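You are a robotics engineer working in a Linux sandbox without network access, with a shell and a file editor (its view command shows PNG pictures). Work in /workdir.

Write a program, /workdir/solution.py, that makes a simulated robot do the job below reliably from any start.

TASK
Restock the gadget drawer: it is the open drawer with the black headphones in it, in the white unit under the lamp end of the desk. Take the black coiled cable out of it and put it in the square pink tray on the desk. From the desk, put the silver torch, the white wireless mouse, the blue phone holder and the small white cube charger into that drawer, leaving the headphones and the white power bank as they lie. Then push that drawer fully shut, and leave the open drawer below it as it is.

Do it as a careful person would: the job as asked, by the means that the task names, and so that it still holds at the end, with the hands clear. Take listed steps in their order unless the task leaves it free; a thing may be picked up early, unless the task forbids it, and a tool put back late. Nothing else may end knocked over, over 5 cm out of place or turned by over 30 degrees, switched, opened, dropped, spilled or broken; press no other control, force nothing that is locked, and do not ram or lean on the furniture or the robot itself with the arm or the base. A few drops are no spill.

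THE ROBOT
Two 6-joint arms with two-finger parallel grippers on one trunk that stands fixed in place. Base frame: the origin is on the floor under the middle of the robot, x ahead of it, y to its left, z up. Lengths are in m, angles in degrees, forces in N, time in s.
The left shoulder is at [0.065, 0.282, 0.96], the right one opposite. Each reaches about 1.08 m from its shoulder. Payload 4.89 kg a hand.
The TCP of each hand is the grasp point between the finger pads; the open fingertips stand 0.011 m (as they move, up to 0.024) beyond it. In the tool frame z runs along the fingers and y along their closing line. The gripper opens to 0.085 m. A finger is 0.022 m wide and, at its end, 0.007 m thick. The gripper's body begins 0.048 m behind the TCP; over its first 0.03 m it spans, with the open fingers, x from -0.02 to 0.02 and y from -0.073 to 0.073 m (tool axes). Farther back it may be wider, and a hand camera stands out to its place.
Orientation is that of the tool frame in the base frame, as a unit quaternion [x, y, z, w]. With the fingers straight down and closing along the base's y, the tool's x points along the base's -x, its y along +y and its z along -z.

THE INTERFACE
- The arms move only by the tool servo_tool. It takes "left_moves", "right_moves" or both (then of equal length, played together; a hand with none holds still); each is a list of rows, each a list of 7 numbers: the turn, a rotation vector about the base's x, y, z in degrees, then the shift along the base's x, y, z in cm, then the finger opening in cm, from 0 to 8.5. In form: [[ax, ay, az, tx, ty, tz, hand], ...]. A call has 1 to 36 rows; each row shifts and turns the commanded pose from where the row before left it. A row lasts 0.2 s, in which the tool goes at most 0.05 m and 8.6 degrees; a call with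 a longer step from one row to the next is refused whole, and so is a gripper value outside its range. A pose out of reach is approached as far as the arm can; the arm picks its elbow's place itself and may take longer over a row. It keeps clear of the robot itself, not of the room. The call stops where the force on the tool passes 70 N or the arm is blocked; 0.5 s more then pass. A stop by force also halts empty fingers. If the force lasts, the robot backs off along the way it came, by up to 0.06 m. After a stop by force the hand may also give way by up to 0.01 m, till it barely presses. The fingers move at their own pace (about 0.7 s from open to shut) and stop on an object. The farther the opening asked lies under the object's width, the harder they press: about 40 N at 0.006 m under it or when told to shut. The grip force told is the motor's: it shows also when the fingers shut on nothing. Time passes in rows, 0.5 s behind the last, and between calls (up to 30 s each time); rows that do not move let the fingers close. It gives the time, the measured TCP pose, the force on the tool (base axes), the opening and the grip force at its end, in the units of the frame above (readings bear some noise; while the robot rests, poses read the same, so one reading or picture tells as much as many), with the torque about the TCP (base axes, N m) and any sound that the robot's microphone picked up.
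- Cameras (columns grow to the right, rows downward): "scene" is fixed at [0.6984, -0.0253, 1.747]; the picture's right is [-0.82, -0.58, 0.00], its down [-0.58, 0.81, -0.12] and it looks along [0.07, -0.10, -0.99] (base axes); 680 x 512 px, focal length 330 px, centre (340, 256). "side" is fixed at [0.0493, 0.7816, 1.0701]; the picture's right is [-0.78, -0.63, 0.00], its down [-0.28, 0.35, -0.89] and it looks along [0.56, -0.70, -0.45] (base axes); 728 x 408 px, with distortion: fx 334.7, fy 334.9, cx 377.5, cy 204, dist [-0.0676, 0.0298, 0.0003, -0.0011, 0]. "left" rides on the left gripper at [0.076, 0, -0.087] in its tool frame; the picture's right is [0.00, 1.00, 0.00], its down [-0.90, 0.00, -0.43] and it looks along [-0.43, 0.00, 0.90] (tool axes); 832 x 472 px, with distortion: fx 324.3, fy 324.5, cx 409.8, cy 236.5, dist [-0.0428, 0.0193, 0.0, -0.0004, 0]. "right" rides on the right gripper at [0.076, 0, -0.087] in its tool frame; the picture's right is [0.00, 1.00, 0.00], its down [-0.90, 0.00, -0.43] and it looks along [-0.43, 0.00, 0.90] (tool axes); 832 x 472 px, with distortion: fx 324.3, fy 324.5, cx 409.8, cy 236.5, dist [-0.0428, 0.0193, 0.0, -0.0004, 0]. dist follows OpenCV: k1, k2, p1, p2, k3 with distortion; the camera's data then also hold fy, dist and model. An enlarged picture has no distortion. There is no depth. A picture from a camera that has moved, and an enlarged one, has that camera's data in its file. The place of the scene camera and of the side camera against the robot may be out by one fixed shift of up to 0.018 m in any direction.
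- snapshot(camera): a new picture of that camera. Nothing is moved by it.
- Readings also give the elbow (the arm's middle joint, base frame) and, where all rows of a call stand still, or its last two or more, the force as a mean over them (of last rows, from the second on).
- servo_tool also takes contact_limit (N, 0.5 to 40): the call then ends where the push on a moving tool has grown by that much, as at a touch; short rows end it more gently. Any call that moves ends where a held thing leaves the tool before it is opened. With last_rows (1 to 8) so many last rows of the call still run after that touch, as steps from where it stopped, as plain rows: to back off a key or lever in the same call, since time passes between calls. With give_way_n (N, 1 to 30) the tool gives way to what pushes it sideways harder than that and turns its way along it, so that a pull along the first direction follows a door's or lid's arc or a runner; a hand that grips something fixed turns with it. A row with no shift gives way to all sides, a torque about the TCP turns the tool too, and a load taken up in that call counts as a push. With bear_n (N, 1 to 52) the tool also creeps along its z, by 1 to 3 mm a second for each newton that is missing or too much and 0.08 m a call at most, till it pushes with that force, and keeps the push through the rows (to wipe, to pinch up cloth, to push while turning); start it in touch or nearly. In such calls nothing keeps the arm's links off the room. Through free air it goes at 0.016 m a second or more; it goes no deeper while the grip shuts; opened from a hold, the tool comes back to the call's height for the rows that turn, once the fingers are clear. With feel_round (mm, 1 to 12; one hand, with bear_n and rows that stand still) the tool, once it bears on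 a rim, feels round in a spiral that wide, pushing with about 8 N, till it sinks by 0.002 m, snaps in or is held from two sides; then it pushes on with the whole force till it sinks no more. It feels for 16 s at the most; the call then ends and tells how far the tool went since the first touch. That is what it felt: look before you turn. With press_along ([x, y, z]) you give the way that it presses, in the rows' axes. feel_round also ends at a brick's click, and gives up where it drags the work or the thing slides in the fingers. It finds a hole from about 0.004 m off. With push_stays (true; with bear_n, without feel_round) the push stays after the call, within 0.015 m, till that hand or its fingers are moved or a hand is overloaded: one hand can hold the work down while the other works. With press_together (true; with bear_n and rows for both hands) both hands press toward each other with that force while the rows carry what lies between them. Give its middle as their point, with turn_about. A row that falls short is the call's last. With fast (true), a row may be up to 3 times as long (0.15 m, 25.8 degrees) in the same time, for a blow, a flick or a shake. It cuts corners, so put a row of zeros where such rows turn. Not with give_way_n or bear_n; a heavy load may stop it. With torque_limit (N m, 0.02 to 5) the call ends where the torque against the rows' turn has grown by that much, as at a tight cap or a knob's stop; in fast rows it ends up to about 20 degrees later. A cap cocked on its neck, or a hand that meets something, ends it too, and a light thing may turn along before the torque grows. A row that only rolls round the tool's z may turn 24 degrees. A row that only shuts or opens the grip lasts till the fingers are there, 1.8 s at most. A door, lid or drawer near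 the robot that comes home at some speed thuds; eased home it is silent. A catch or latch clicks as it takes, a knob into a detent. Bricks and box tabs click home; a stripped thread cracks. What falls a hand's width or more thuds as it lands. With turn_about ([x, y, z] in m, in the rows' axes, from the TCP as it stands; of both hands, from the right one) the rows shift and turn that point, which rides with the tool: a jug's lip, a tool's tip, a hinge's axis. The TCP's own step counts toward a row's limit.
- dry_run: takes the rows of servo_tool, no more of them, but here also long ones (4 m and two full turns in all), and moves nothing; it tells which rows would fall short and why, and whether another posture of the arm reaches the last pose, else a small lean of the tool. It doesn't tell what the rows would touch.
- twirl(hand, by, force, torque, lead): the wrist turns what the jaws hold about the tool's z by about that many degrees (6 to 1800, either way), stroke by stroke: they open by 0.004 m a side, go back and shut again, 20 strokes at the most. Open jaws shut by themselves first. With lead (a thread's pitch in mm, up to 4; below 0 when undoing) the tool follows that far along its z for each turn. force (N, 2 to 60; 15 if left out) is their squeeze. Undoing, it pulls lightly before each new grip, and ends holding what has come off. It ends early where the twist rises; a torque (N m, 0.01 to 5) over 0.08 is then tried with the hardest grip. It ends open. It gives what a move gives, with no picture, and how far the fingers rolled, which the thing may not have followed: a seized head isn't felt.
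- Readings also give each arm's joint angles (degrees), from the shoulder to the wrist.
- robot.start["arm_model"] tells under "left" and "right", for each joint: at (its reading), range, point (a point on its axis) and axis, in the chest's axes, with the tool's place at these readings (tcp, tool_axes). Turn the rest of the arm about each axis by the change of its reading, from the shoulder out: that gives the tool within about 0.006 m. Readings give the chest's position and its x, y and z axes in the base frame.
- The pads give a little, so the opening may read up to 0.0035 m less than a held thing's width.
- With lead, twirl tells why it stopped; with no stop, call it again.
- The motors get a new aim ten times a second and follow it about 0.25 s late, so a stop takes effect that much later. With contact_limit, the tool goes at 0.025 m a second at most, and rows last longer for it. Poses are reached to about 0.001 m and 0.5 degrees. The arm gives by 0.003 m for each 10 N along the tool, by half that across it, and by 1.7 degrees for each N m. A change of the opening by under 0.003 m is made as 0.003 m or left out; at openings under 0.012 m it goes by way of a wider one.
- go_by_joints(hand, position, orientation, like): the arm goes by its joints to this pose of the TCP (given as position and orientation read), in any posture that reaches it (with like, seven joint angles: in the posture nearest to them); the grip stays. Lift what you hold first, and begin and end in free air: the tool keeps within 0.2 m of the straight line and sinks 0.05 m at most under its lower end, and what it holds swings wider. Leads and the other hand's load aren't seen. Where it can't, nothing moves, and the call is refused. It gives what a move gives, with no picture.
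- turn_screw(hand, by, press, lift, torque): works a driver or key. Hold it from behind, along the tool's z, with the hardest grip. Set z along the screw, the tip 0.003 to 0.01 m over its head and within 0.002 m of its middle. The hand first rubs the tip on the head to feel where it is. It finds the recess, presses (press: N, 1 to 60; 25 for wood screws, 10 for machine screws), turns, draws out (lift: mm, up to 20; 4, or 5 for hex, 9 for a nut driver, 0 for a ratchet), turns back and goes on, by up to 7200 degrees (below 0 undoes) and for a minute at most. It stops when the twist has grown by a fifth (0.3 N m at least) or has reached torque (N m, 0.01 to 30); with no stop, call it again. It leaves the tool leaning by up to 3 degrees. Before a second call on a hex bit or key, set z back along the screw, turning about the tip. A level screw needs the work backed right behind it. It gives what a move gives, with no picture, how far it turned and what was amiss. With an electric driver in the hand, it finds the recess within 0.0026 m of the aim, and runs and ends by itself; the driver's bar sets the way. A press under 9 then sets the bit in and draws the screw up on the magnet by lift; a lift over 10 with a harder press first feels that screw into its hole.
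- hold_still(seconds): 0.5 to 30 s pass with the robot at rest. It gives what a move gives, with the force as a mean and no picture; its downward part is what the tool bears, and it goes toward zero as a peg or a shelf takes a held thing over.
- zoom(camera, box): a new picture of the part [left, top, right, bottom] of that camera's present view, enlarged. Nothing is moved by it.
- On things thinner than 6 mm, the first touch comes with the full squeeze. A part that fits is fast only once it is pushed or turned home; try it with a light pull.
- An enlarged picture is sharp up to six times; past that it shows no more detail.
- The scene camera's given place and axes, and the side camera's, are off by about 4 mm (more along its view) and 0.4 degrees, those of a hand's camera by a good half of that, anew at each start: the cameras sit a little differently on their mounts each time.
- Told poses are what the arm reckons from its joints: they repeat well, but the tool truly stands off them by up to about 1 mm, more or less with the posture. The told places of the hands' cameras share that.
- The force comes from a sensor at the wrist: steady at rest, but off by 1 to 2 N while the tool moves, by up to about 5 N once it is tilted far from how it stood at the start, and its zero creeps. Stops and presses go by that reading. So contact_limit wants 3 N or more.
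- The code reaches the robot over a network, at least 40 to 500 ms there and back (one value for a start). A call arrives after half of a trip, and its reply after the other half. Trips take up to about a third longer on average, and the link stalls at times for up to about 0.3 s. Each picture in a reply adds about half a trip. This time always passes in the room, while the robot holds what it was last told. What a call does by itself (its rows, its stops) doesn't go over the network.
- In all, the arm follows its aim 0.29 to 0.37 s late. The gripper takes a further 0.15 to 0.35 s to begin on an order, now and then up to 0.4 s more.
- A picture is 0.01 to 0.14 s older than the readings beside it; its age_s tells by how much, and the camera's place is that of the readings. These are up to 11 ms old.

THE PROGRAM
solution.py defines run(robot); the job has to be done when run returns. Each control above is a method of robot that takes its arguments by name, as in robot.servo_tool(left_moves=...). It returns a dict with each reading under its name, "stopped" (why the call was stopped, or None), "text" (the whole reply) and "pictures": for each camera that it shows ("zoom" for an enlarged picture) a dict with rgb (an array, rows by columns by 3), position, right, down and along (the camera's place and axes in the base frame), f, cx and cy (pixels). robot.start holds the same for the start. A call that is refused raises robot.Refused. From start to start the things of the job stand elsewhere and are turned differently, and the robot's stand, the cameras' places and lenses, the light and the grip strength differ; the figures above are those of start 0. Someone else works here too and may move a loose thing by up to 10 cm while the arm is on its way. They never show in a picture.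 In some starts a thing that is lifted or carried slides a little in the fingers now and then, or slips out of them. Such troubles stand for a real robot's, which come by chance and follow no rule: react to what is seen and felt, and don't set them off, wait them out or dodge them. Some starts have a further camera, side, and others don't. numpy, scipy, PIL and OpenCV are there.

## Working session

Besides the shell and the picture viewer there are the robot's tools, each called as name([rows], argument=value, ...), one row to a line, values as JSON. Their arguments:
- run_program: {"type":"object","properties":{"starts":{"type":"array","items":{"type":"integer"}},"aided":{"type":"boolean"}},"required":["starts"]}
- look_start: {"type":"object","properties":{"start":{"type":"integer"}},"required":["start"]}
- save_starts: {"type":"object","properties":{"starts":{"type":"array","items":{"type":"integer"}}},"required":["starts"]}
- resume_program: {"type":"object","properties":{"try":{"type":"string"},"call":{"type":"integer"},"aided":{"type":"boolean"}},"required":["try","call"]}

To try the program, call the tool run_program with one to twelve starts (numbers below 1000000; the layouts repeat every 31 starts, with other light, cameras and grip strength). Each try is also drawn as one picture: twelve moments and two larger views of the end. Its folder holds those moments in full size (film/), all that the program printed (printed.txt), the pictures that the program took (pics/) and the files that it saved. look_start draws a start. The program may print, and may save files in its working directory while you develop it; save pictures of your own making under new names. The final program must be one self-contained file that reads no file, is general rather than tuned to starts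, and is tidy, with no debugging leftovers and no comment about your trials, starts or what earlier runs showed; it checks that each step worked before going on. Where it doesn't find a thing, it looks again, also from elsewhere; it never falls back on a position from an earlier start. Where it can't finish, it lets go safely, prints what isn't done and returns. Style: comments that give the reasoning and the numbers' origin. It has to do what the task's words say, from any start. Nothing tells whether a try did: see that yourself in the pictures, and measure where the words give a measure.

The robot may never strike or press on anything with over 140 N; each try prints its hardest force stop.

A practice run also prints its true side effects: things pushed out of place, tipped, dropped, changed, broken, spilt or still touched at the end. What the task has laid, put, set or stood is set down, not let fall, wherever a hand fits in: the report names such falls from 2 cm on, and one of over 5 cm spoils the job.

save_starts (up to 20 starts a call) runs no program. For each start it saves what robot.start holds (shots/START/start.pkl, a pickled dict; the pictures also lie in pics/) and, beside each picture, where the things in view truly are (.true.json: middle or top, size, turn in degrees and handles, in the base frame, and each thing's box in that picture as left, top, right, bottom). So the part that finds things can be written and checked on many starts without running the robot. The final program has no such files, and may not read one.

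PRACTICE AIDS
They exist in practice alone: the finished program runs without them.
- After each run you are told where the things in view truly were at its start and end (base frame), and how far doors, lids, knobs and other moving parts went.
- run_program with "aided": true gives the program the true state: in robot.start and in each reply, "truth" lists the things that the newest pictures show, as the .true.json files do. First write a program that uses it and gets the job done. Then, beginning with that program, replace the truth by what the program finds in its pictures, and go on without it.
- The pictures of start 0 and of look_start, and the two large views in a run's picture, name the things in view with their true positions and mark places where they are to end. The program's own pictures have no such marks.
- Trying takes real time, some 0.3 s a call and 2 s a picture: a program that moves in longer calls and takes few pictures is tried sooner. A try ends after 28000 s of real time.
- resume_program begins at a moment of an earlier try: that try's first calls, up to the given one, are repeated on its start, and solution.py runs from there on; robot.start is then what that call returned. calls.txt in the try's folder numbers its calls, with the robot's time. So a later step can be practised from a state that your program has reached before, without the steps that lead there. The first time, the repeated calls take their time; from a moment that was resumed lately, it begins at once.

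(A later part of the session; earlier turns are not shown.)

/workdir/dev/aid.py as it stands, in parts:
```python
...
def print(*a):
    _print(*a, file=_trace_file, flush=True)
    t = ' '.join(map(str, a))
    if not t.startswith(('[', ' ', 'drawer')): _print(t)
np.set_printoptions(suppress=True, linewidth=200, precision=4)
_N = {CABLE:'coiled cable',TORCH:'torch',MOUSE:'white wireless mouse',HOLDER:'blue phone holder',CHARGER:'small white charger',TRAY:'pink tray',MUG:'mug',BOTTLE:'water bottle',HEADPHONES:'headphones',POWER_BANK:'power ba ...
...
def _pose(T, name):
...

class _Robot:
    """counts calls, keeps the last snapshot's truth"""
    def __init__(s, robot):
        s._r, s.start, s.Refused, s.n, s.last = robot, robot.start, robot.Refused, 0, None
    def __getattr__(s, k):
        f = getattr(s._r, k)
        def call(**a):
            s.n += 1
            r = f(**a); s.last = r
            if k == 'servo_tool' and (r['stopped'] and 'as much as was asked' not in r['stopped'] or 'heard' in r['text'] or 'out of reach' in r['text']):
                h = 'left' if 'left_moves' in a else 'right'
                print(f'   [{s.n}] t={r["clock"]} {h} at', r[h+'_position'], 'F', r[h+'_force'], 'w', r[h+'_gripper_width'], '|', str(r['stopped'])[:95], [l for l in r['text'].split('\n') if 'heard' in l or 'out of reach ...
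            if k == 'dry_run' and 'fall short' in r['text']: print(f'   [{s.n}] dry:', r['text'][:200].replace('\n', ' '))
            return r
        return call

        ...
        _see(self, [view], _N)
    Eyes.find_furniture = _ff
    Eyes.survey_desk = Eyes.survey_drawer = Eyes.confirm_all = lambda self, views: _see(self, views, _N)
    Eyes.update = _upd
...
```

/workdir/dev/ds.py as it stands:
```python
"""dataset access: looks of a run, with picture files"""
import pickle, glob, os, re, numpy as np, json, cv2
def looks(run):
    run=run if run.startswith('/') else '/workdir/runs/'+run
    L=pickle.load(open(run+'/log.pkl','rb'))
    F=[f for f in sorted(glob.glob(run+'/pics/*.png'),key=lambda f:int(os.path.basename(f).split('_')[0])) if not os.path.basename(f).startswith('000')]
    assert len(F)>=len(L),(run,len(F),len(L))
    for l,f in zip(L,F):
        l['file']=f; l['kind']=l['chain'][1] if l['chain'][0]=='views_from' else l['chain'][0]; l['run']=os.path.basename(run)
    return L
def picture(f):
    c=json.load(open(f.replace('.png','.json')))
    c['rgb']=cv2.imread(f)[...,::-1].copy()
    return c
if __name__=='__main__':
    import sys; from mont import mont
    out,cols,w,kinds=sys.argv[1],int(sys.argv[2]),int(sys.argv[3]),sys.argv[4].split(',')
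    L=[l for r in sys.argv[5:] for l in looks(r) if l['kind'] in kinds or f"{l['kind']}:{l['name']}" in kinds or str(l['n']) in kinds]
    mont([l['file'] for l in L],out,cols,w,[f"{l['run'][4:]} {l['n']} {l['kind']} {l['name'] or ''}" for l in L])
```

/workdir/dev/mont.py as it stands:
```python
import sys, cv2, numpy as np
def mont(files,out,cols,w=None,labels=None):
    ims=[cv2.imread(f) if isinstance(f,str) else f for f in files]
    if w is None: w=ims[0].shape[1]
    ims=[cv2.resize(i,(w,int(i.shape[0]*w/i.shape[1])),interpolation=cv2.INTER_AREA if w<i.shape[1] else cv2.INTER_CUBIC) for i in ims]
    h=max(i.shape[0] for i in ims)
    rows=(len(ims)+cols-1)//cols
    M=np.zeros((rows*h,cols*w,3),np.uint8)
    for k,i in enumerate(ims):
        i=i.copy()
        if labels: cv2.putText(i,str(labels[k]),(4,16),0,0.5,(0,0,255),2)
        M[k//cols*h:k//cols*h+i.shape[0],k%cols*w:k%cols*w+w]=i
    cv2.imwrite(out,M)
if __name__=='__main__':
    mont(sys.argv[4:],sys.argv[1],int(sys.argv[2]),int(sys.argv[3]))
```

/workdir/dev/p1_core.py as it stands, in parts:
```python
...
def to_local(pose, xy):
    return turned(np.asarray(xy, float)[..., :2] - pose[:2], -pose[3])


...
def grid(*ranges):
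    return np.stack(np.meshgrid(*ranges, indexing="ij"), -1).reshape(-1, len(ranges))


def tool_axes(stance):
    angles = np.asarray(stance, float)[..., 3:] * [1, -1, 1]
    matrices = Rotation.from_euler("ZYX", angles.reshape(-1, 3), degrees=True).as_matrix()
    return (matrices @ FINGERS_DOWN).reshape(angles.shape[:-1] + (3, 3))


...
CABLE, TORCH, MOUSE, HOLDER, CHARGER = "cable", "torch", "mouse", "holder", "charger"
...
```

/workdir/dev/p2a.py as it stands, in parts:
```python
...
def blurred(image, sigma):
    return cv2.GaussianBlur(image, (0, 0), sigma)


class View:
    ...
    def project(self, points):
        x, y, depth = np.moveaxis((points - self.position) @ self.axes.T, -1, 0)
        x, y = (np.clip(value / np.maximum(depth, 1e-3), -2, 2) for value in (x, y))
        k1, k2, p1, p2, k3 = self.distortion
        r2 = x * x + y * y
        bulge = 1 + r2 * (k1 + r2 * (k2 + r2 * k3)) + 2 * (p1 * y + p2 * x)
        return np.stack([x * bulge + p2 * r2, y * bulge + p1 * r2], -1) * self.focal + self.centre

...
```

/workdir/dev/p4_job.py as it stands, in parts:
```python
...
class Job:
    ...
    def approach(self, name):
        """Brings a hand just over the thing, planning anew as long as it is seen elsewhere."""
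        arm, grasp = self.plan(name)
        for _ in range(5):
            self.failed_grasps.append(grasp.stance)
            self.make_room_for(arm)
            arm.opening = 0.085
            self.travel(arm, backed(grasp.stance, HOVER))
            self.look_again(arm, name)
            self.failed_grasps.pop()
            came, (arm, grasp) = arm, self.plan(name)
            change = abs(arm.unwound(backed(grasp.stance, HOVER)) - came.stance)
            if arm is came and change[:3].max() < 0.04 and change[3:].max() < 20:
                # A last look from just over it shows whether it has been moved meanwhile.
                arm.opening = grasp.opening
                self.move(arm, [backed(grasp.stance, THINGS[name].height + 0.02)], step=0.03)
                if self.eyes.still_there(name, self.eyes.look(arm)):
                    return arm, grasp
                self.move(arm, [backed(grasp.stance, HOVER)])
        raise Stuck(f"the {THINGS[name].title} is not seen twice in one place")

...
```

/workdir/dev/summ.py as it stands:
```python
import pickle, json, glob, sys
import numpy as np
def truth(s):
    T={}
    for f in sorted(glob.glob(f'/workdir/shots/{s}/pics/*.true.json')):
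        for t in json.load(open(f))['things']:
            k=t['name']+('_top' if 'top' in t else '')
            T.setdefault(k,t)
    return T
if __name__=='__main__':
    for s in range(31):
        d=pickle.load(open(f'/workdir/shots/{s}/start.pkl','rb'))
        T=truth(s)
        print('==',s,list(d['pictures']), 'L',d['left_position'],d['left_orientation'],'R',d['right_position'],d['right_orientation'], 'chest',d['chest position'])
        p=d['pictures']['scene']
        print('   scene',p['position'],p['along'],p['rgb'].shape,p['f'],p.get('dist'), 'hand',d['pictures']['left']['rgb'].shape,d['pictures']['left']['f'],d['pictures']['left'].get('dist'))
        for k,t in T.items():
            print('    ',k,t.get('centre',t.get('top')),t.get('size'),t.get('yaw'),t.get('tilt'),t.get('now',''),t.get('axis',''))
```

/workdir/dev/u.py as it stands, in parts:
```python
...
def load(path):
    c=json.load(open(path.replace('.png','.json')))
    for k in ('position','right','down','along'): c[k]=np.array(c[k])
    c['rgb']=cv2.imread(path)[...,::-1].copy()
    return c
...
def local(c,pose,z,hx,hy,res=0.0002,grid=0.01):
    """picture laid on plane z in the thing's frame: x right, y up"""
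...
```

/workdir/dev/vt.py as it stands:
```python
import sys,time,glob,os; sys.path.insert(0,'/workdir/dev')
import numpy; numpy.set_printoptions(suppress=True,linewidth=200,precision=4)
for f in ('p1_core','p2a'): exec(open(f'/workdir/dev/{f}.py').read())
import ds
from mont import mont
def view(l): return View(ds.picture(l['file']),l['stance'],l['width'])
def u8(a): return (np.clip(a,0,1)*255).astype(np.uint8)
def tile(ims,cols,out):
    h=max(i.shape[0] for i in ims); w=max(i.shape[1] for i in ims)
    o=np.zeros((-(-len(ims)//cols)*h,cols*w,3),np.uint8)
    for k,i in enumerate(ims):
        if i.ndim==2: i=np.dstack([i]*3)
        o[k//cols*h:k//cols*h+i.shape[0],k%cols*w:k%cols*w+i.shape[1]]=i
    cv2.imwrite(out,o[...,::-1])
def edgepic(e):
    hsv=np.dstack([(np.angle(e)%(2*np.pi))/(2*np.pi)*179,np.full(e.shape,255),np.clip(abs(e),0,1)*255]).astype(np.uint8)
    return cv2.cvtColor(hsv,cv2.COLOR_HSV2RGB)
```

View /workdir/v/a.png

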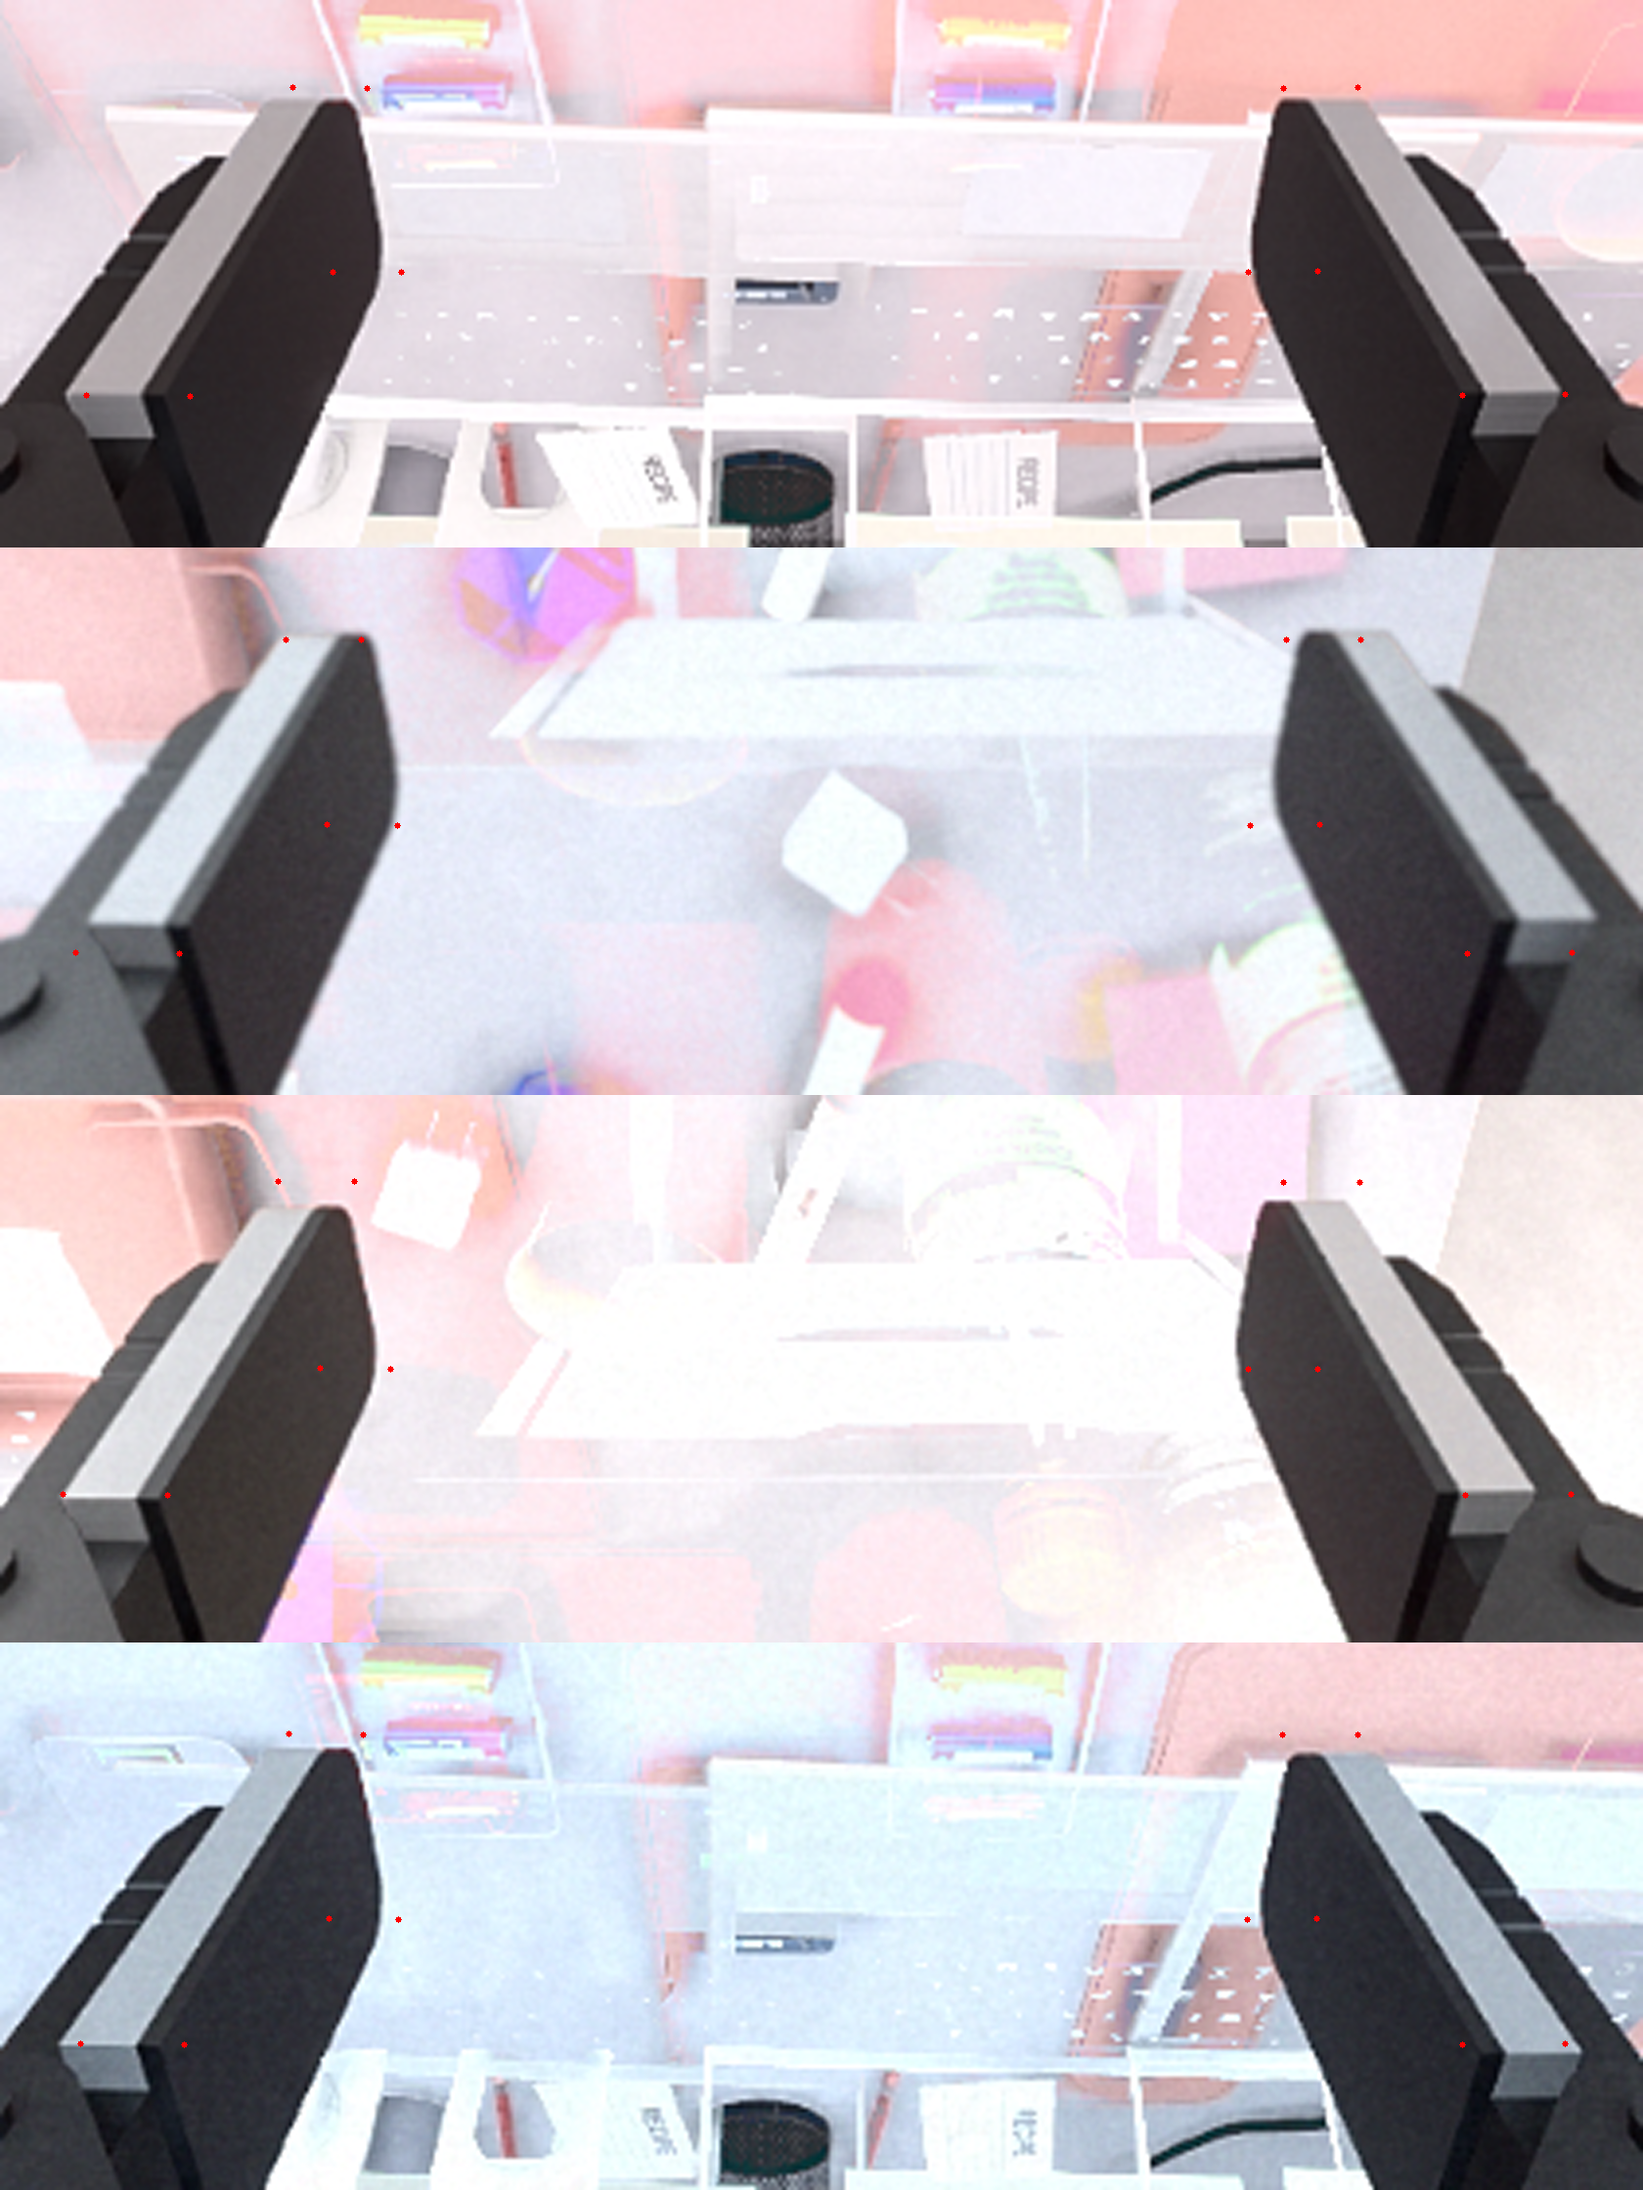

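```bash
cd /workdir/dev; python3 - <<'E'
exec(open('vt.py').read())
from u import local, load
exec(open('aid.py').read().split("class _Robot")[0].split("np.set_printoptions")[1].split('\n',1)[1])
ims=[]
for run in ('012_start14','012_start16'):
  for l in ds.looks(run):
    if l['kind']=='look_again' and l['arm']=='left':
        p=_pose(l['truth'],l['name']); c=load(l['file'])
        z={CABLE:.008,TORCH:.022,MOUSE:.02,HOLDER:.023,CHARGER:.026}[l['name']]
        im=local(c,(p[0],p[1],p[3]),p[2]+z,.095,.045,.0002)[...,::-1].copy()
        cv2.putText(im,str((to_local(p,c['position'])*1000).round())+' H %.3f'%(c['position'][2]-p[2]),(30,440),0,.6,(255,0,0),1)
        ims.append(im)
tile(ims[:10],2,'../v/a.png')
E
```

```text
(no output)
```

View /workdir/v/a.png

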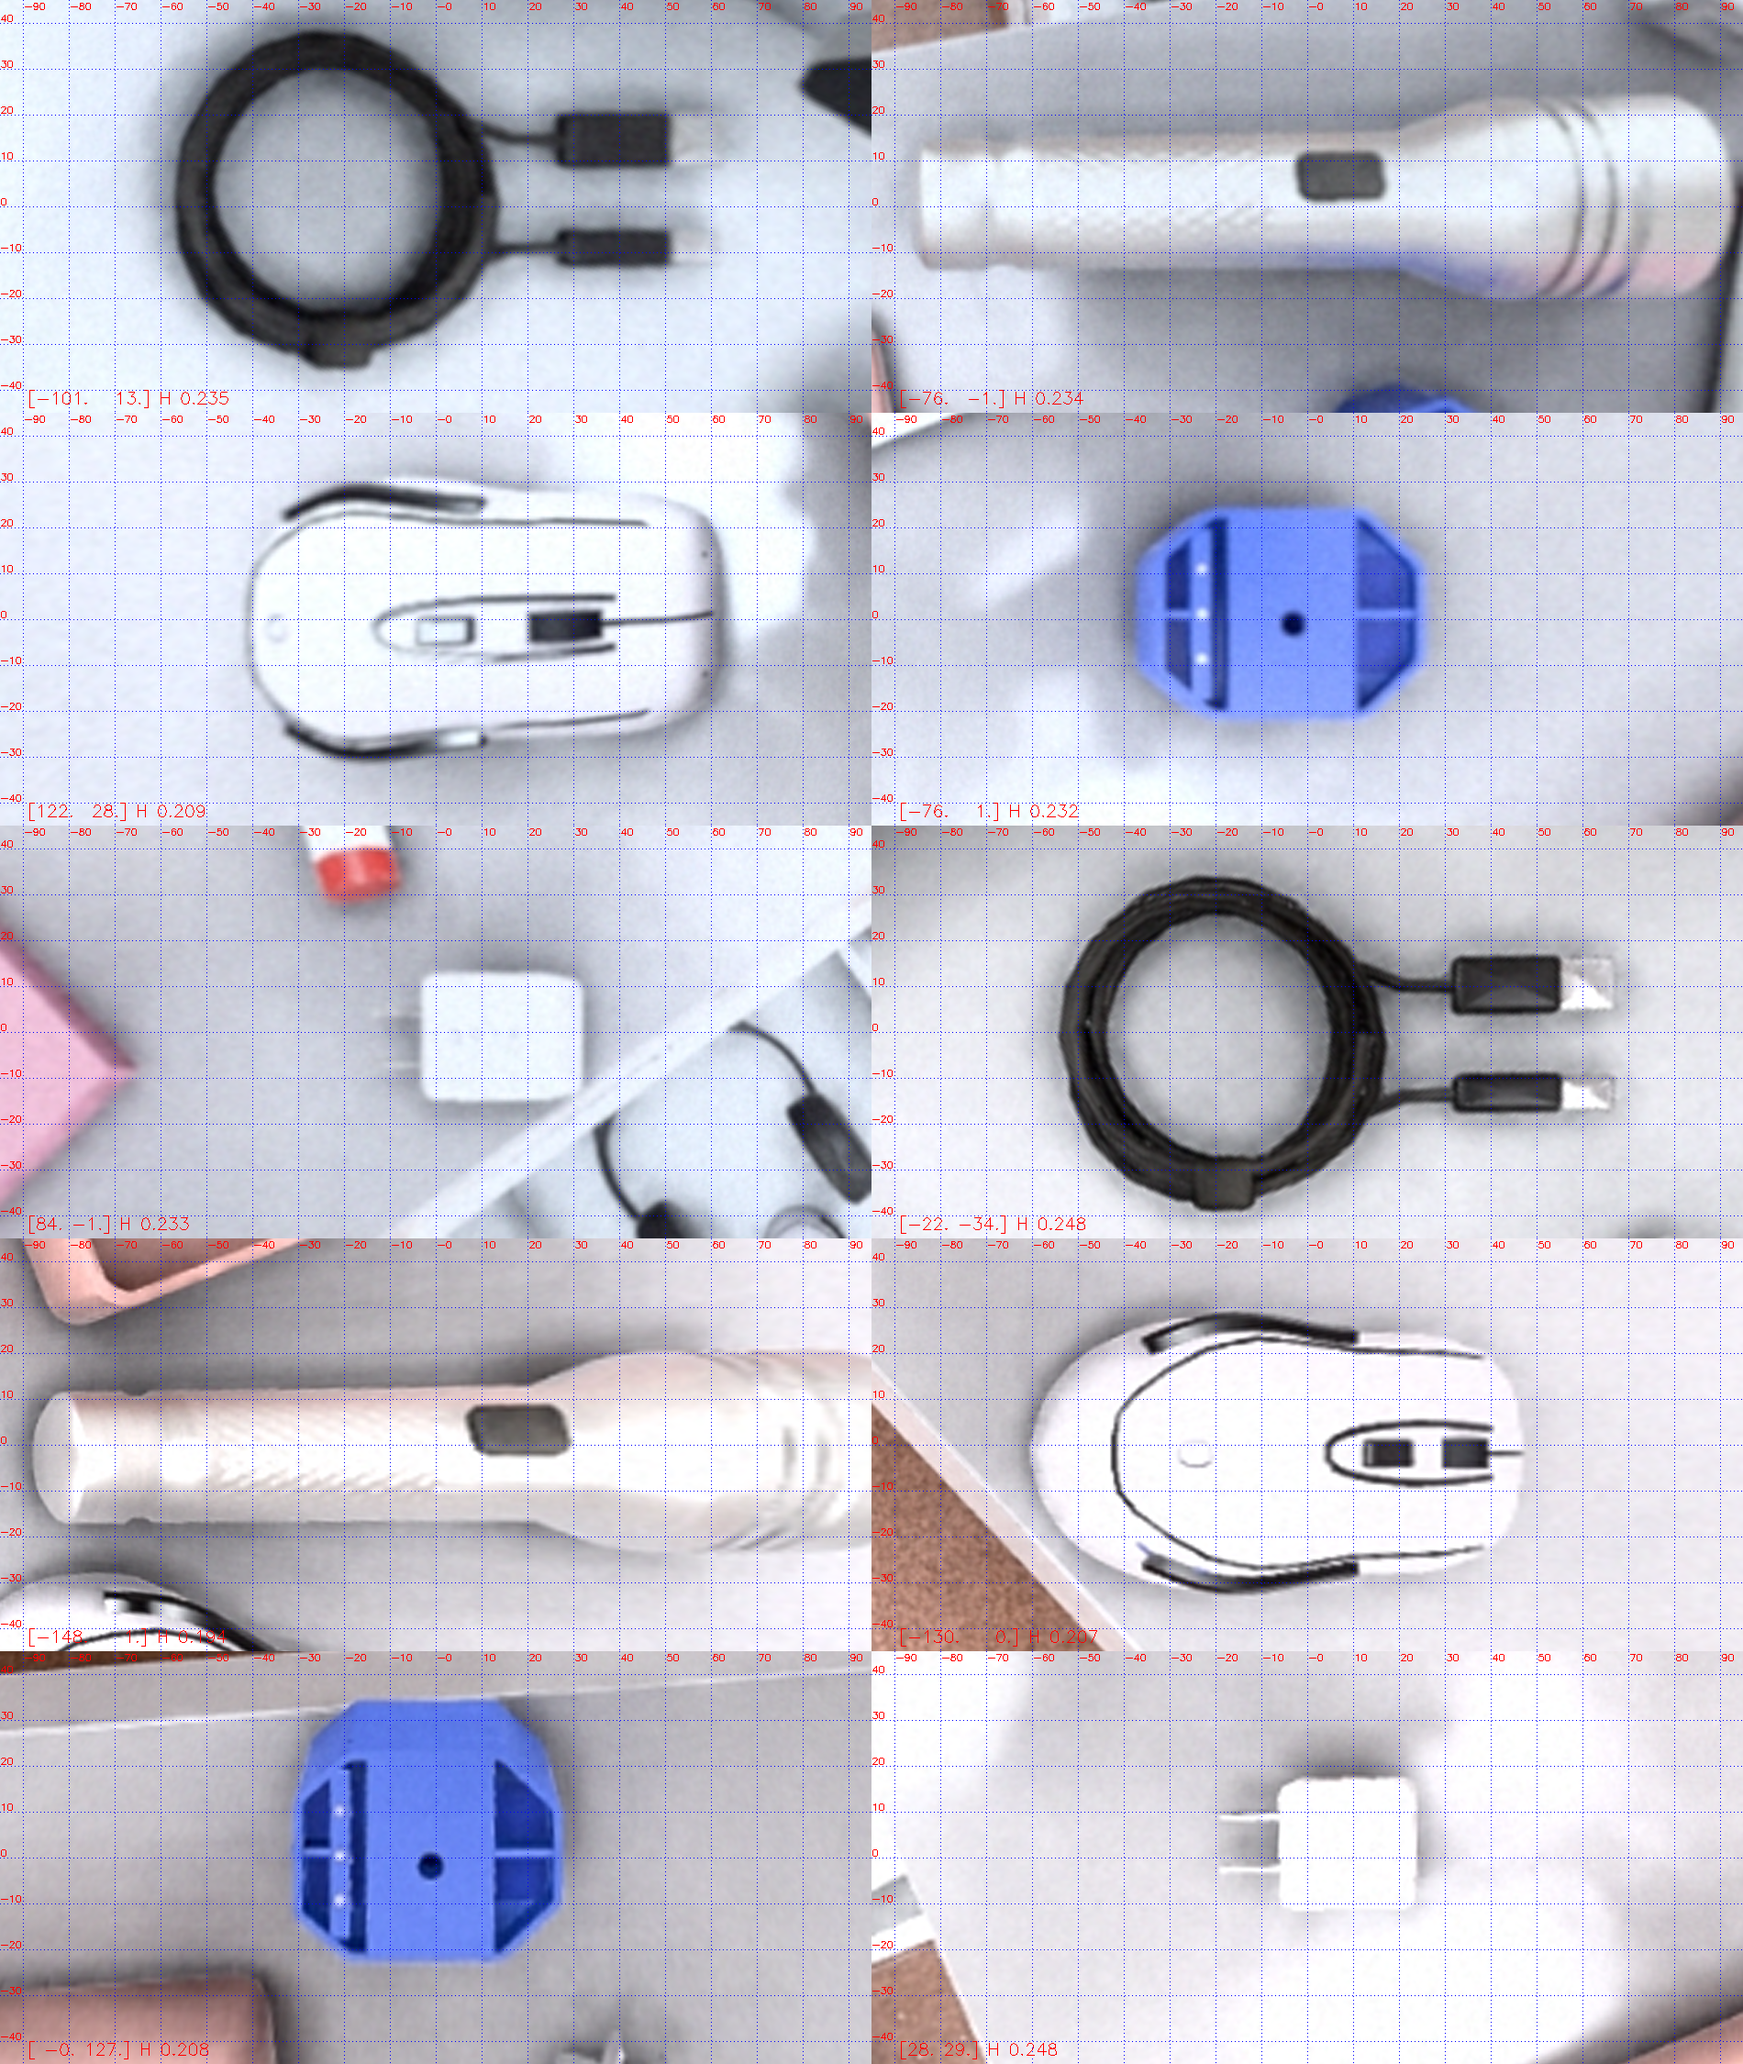

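```bash
cd /workdir/dev; cat >> vt.py <<'E'
exec(open('/workdir/dev/aid.py').read().split("class _Robot")[0].split("np.set_printoptions")[1].split('\n',1)[1])
RUNS=[os.path.basename(r) for r in sorted(glob.glob('/workdir/runs/0*')) if os.path.exists(r+'/log.pkl') and int(os.path.basename(r)[:3])>=9]
E
cat > t_cal.py <<'E'
exec(open('vt.py').read())
from scipy.optimize import minimize
data=[]
for run in RUNS:
  for arm in ('left','right'):
    L=[l for l in ds.looks(run) if l['arm']==arm and l['kind'] in('find_furniture','survey_desk')][:3]
    P=[ds.picture(l['file']) for l in L]
    g=blurred(np.max([p['rgb'].mean(2) for p in P],0).astype(np.float32),1.0)
    v=view(L[0]); v.rgb=v.open=None
    data.append((run,arm,v,g,L[0]['width']))
def edges(q,opening):
    p,tip,hx,strip,back,low=q; p=p+opening/2
    t=np.linspace(0,1,10)[:,None]; E=[]
    for a,b,n in [((-hx,p,-.02),(-hx,p,tip-.004),(-1,0,0)),((-.007,p,tip),(.007,p,tip),(0,0,1)),
                  ((hx,p+strip,-.022),(hx,p+strip,tip-.004),(0,1,0)),((low,p+.003,back),(low,p+.006,back),(1,0,0))]:
        pts=np.array(a)+t*(np.array(b)-a); E.append(np.stack([pts+np.array(n)*.0005,pts-np.array(n)*.0005],1))
    E=np.concatenate(E); return np.concatenate([E,E*[1,-1,1]])
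def sc(d,q,sh):
    _,_,v,g,w=d; st=v.stance
    pts=edges(q,w)[None]-sh[:,None,None]
    uv=v.project(st[:3]+pts@tool_axes(st).T).astype(np.float32)
    val=cv2.remap(g,uv.reshape(len(sh),-1,2),None,cv2.INTER_LINEAR).reshape(len(sh),-1,2)
    return np.sqrt(np.maximum(0,val[...,0]-val[...,1])).mean(1)
def fit(d,q):
    best=np.zeros(3)
    for step,n in ((.0007,8),(.0002,3)):
        r=np.arange(-n,n+1)*step; sh=best+grid(r,r,r); s=sc(d,q,sh); best=sh[s.argmax()]
    return best,s.max()
q=np.array([.001,.011,.011,.0015,-.026,.007])
for it in range(4):
    F=[fit(d,q) for d in data]; S=np.array([f[0] for f in F]); print(q,'mean',S.mean(0),'sd',S.std(0),np.mean([f[1] for f in F]),np.min([f[1] for f in F]))
    S0=S-S.mean(0)*[0,0,1]
    r=minimize(lambda x:-np.mean([sc(d,x/1000,s[None])[0] for d,s in zip(data,S0)]),q*1000,method='Powell',options=dict(xtol=.05,ftol=1e-3),bounds=[(x-1.5,x+1.5) for x in q*1000]); q=r.x/1000
print([(d[0][4:],d[1][0],*(f[0]*1000).round(1).tolist()) for d,f in zip(data,F)])
E
time python3 t_cal.py
```

```text
[ 0.001   0.011   0.011   0.0015 -0.026   0.007 ] mean [ 0.0021  0.0003 -0.0016] sd [0.0018 0.0016 0.003 ] 7.349125 4.5667944
[ 0.0007  0.0125  0.0106  0.0022 -0.0245  0.0069] mean [ 0.0022  0.0003 -0.0002] sd [0.0019 0.0015 0.0032] 7.7620196 5.826674
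[ 0.0007  0.013   0.0105  0.0023 -0.0243  0.0068] mean [ 0.0022  0.0003 -0.    ] sd [0.0019 0.0015 0.0032] 7.7927203 6.1251755
[ 0.0007  0.0129  0.0105  0.0023 -0.0243  0.0068] mean [ 0.0022  0.0003 -0.    ] sd [0.0019 0.0015 0.0032] 7.7945137 6.103535
[('start0', 'l', 0.9, -1.2, 2.1), ('start0', 'r', 1.7, 0.9, 0.0), ('start1', 'l', 1.8, 2.6, -3.0), ('start1', 'r', 1.8, -1.7, 0.5), ('start13', 'l', 3.1, 0.2, 0.2), ('start13', 'r', 1.9, -1.6, -2.1), ('start2', 'l', 4.6, 0.0, -2.3), ('start2', 'r', 2.6, 0.7, 2.8), ('start3', 'l', 3.7, -3.7, -1.1), ('start3', 'r', 0.0, -1.6, 5.4), ('start10', 'l', 6.2, 1.8, -6.2), ('start10', 'r', 1.6, 3.0, -0.4), ('start11', 'l', 3.7, 2.6, -3.0), ('start11', 'r', 3.5, 4.0, -1.2), ('start12', 'l', 2.1, 1.9, 1.2), ('start12', 'r', 4.6, 0.7, -0.9), ('start2', 'l', 4.6, 0.0, -2.3), ('start2', 'r', 2.5, 0.7, 2.6), ('start4', 'l', 0.9, 0.2, -0.9), ('start4', 'r', 4.0, 0.0, -1.6), ('start5', 'l', 2.8, 0.4, 3.5), ('start5', 'r', -0.2, 0.2, 2.3), ('start6', 'l', 1.4, 0.9, 1.4), ('start6', 'r', -1.6, 0.0, 3.7), ('start7', 'l', 0.3, -1.0, 3.0), ('start7', 'r', -0.7, 0.7, 2.6), ('start8', 'l', 2.6, 1.1, 3.2), ('start8', 'r', 2.6, 0.2, 5.4), ('start9', 'l', 1.7, -1.4, -5.4), ('start9', 'r', 0.5, 4.0, -4.2), ('start14', 'l', -1.4, -1.2, 0.2), ('start14', 'r', 0.2, 0.9, 1.2), ('start15', 'l', 4.0, 0.2, 3.0), ('start15', 'r', -0.5, -1.9, 1.7), ('start16', 'l', 2.6, 1.2, -0.9), ('start16', 'r', 3.5, 1.7, 4.4), ('start17', 'l', 0.9, -2.1, -3.5), ('start17', 'r', -1.6, -0.2, 6.2), ('start18', 'l', 1.6, 2.6, 2.8), ('start18', 'r', 3.0, 1.0, 2.4), ('start19', 'l', 5.1, 0.5, -4.7), ('start19', 'r', 2.8, 0.2, -4.2), ('start2', 'l', 4.7, -0.2, -2.6), ('start2', 'r', 2.6, 0.5, 2.8), ('start20', 'l', 1.2, 0.2, -3.1), ('start20', 'r', 4.0, -0.2, -1.5), ('start21', 'l',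 5.1, -0.2, -5.6), ('start21', 'r', 4.2, -0.9, -5.1)]
real	0m35.153s
user	0m31.194s
sys	0m2.760s
```

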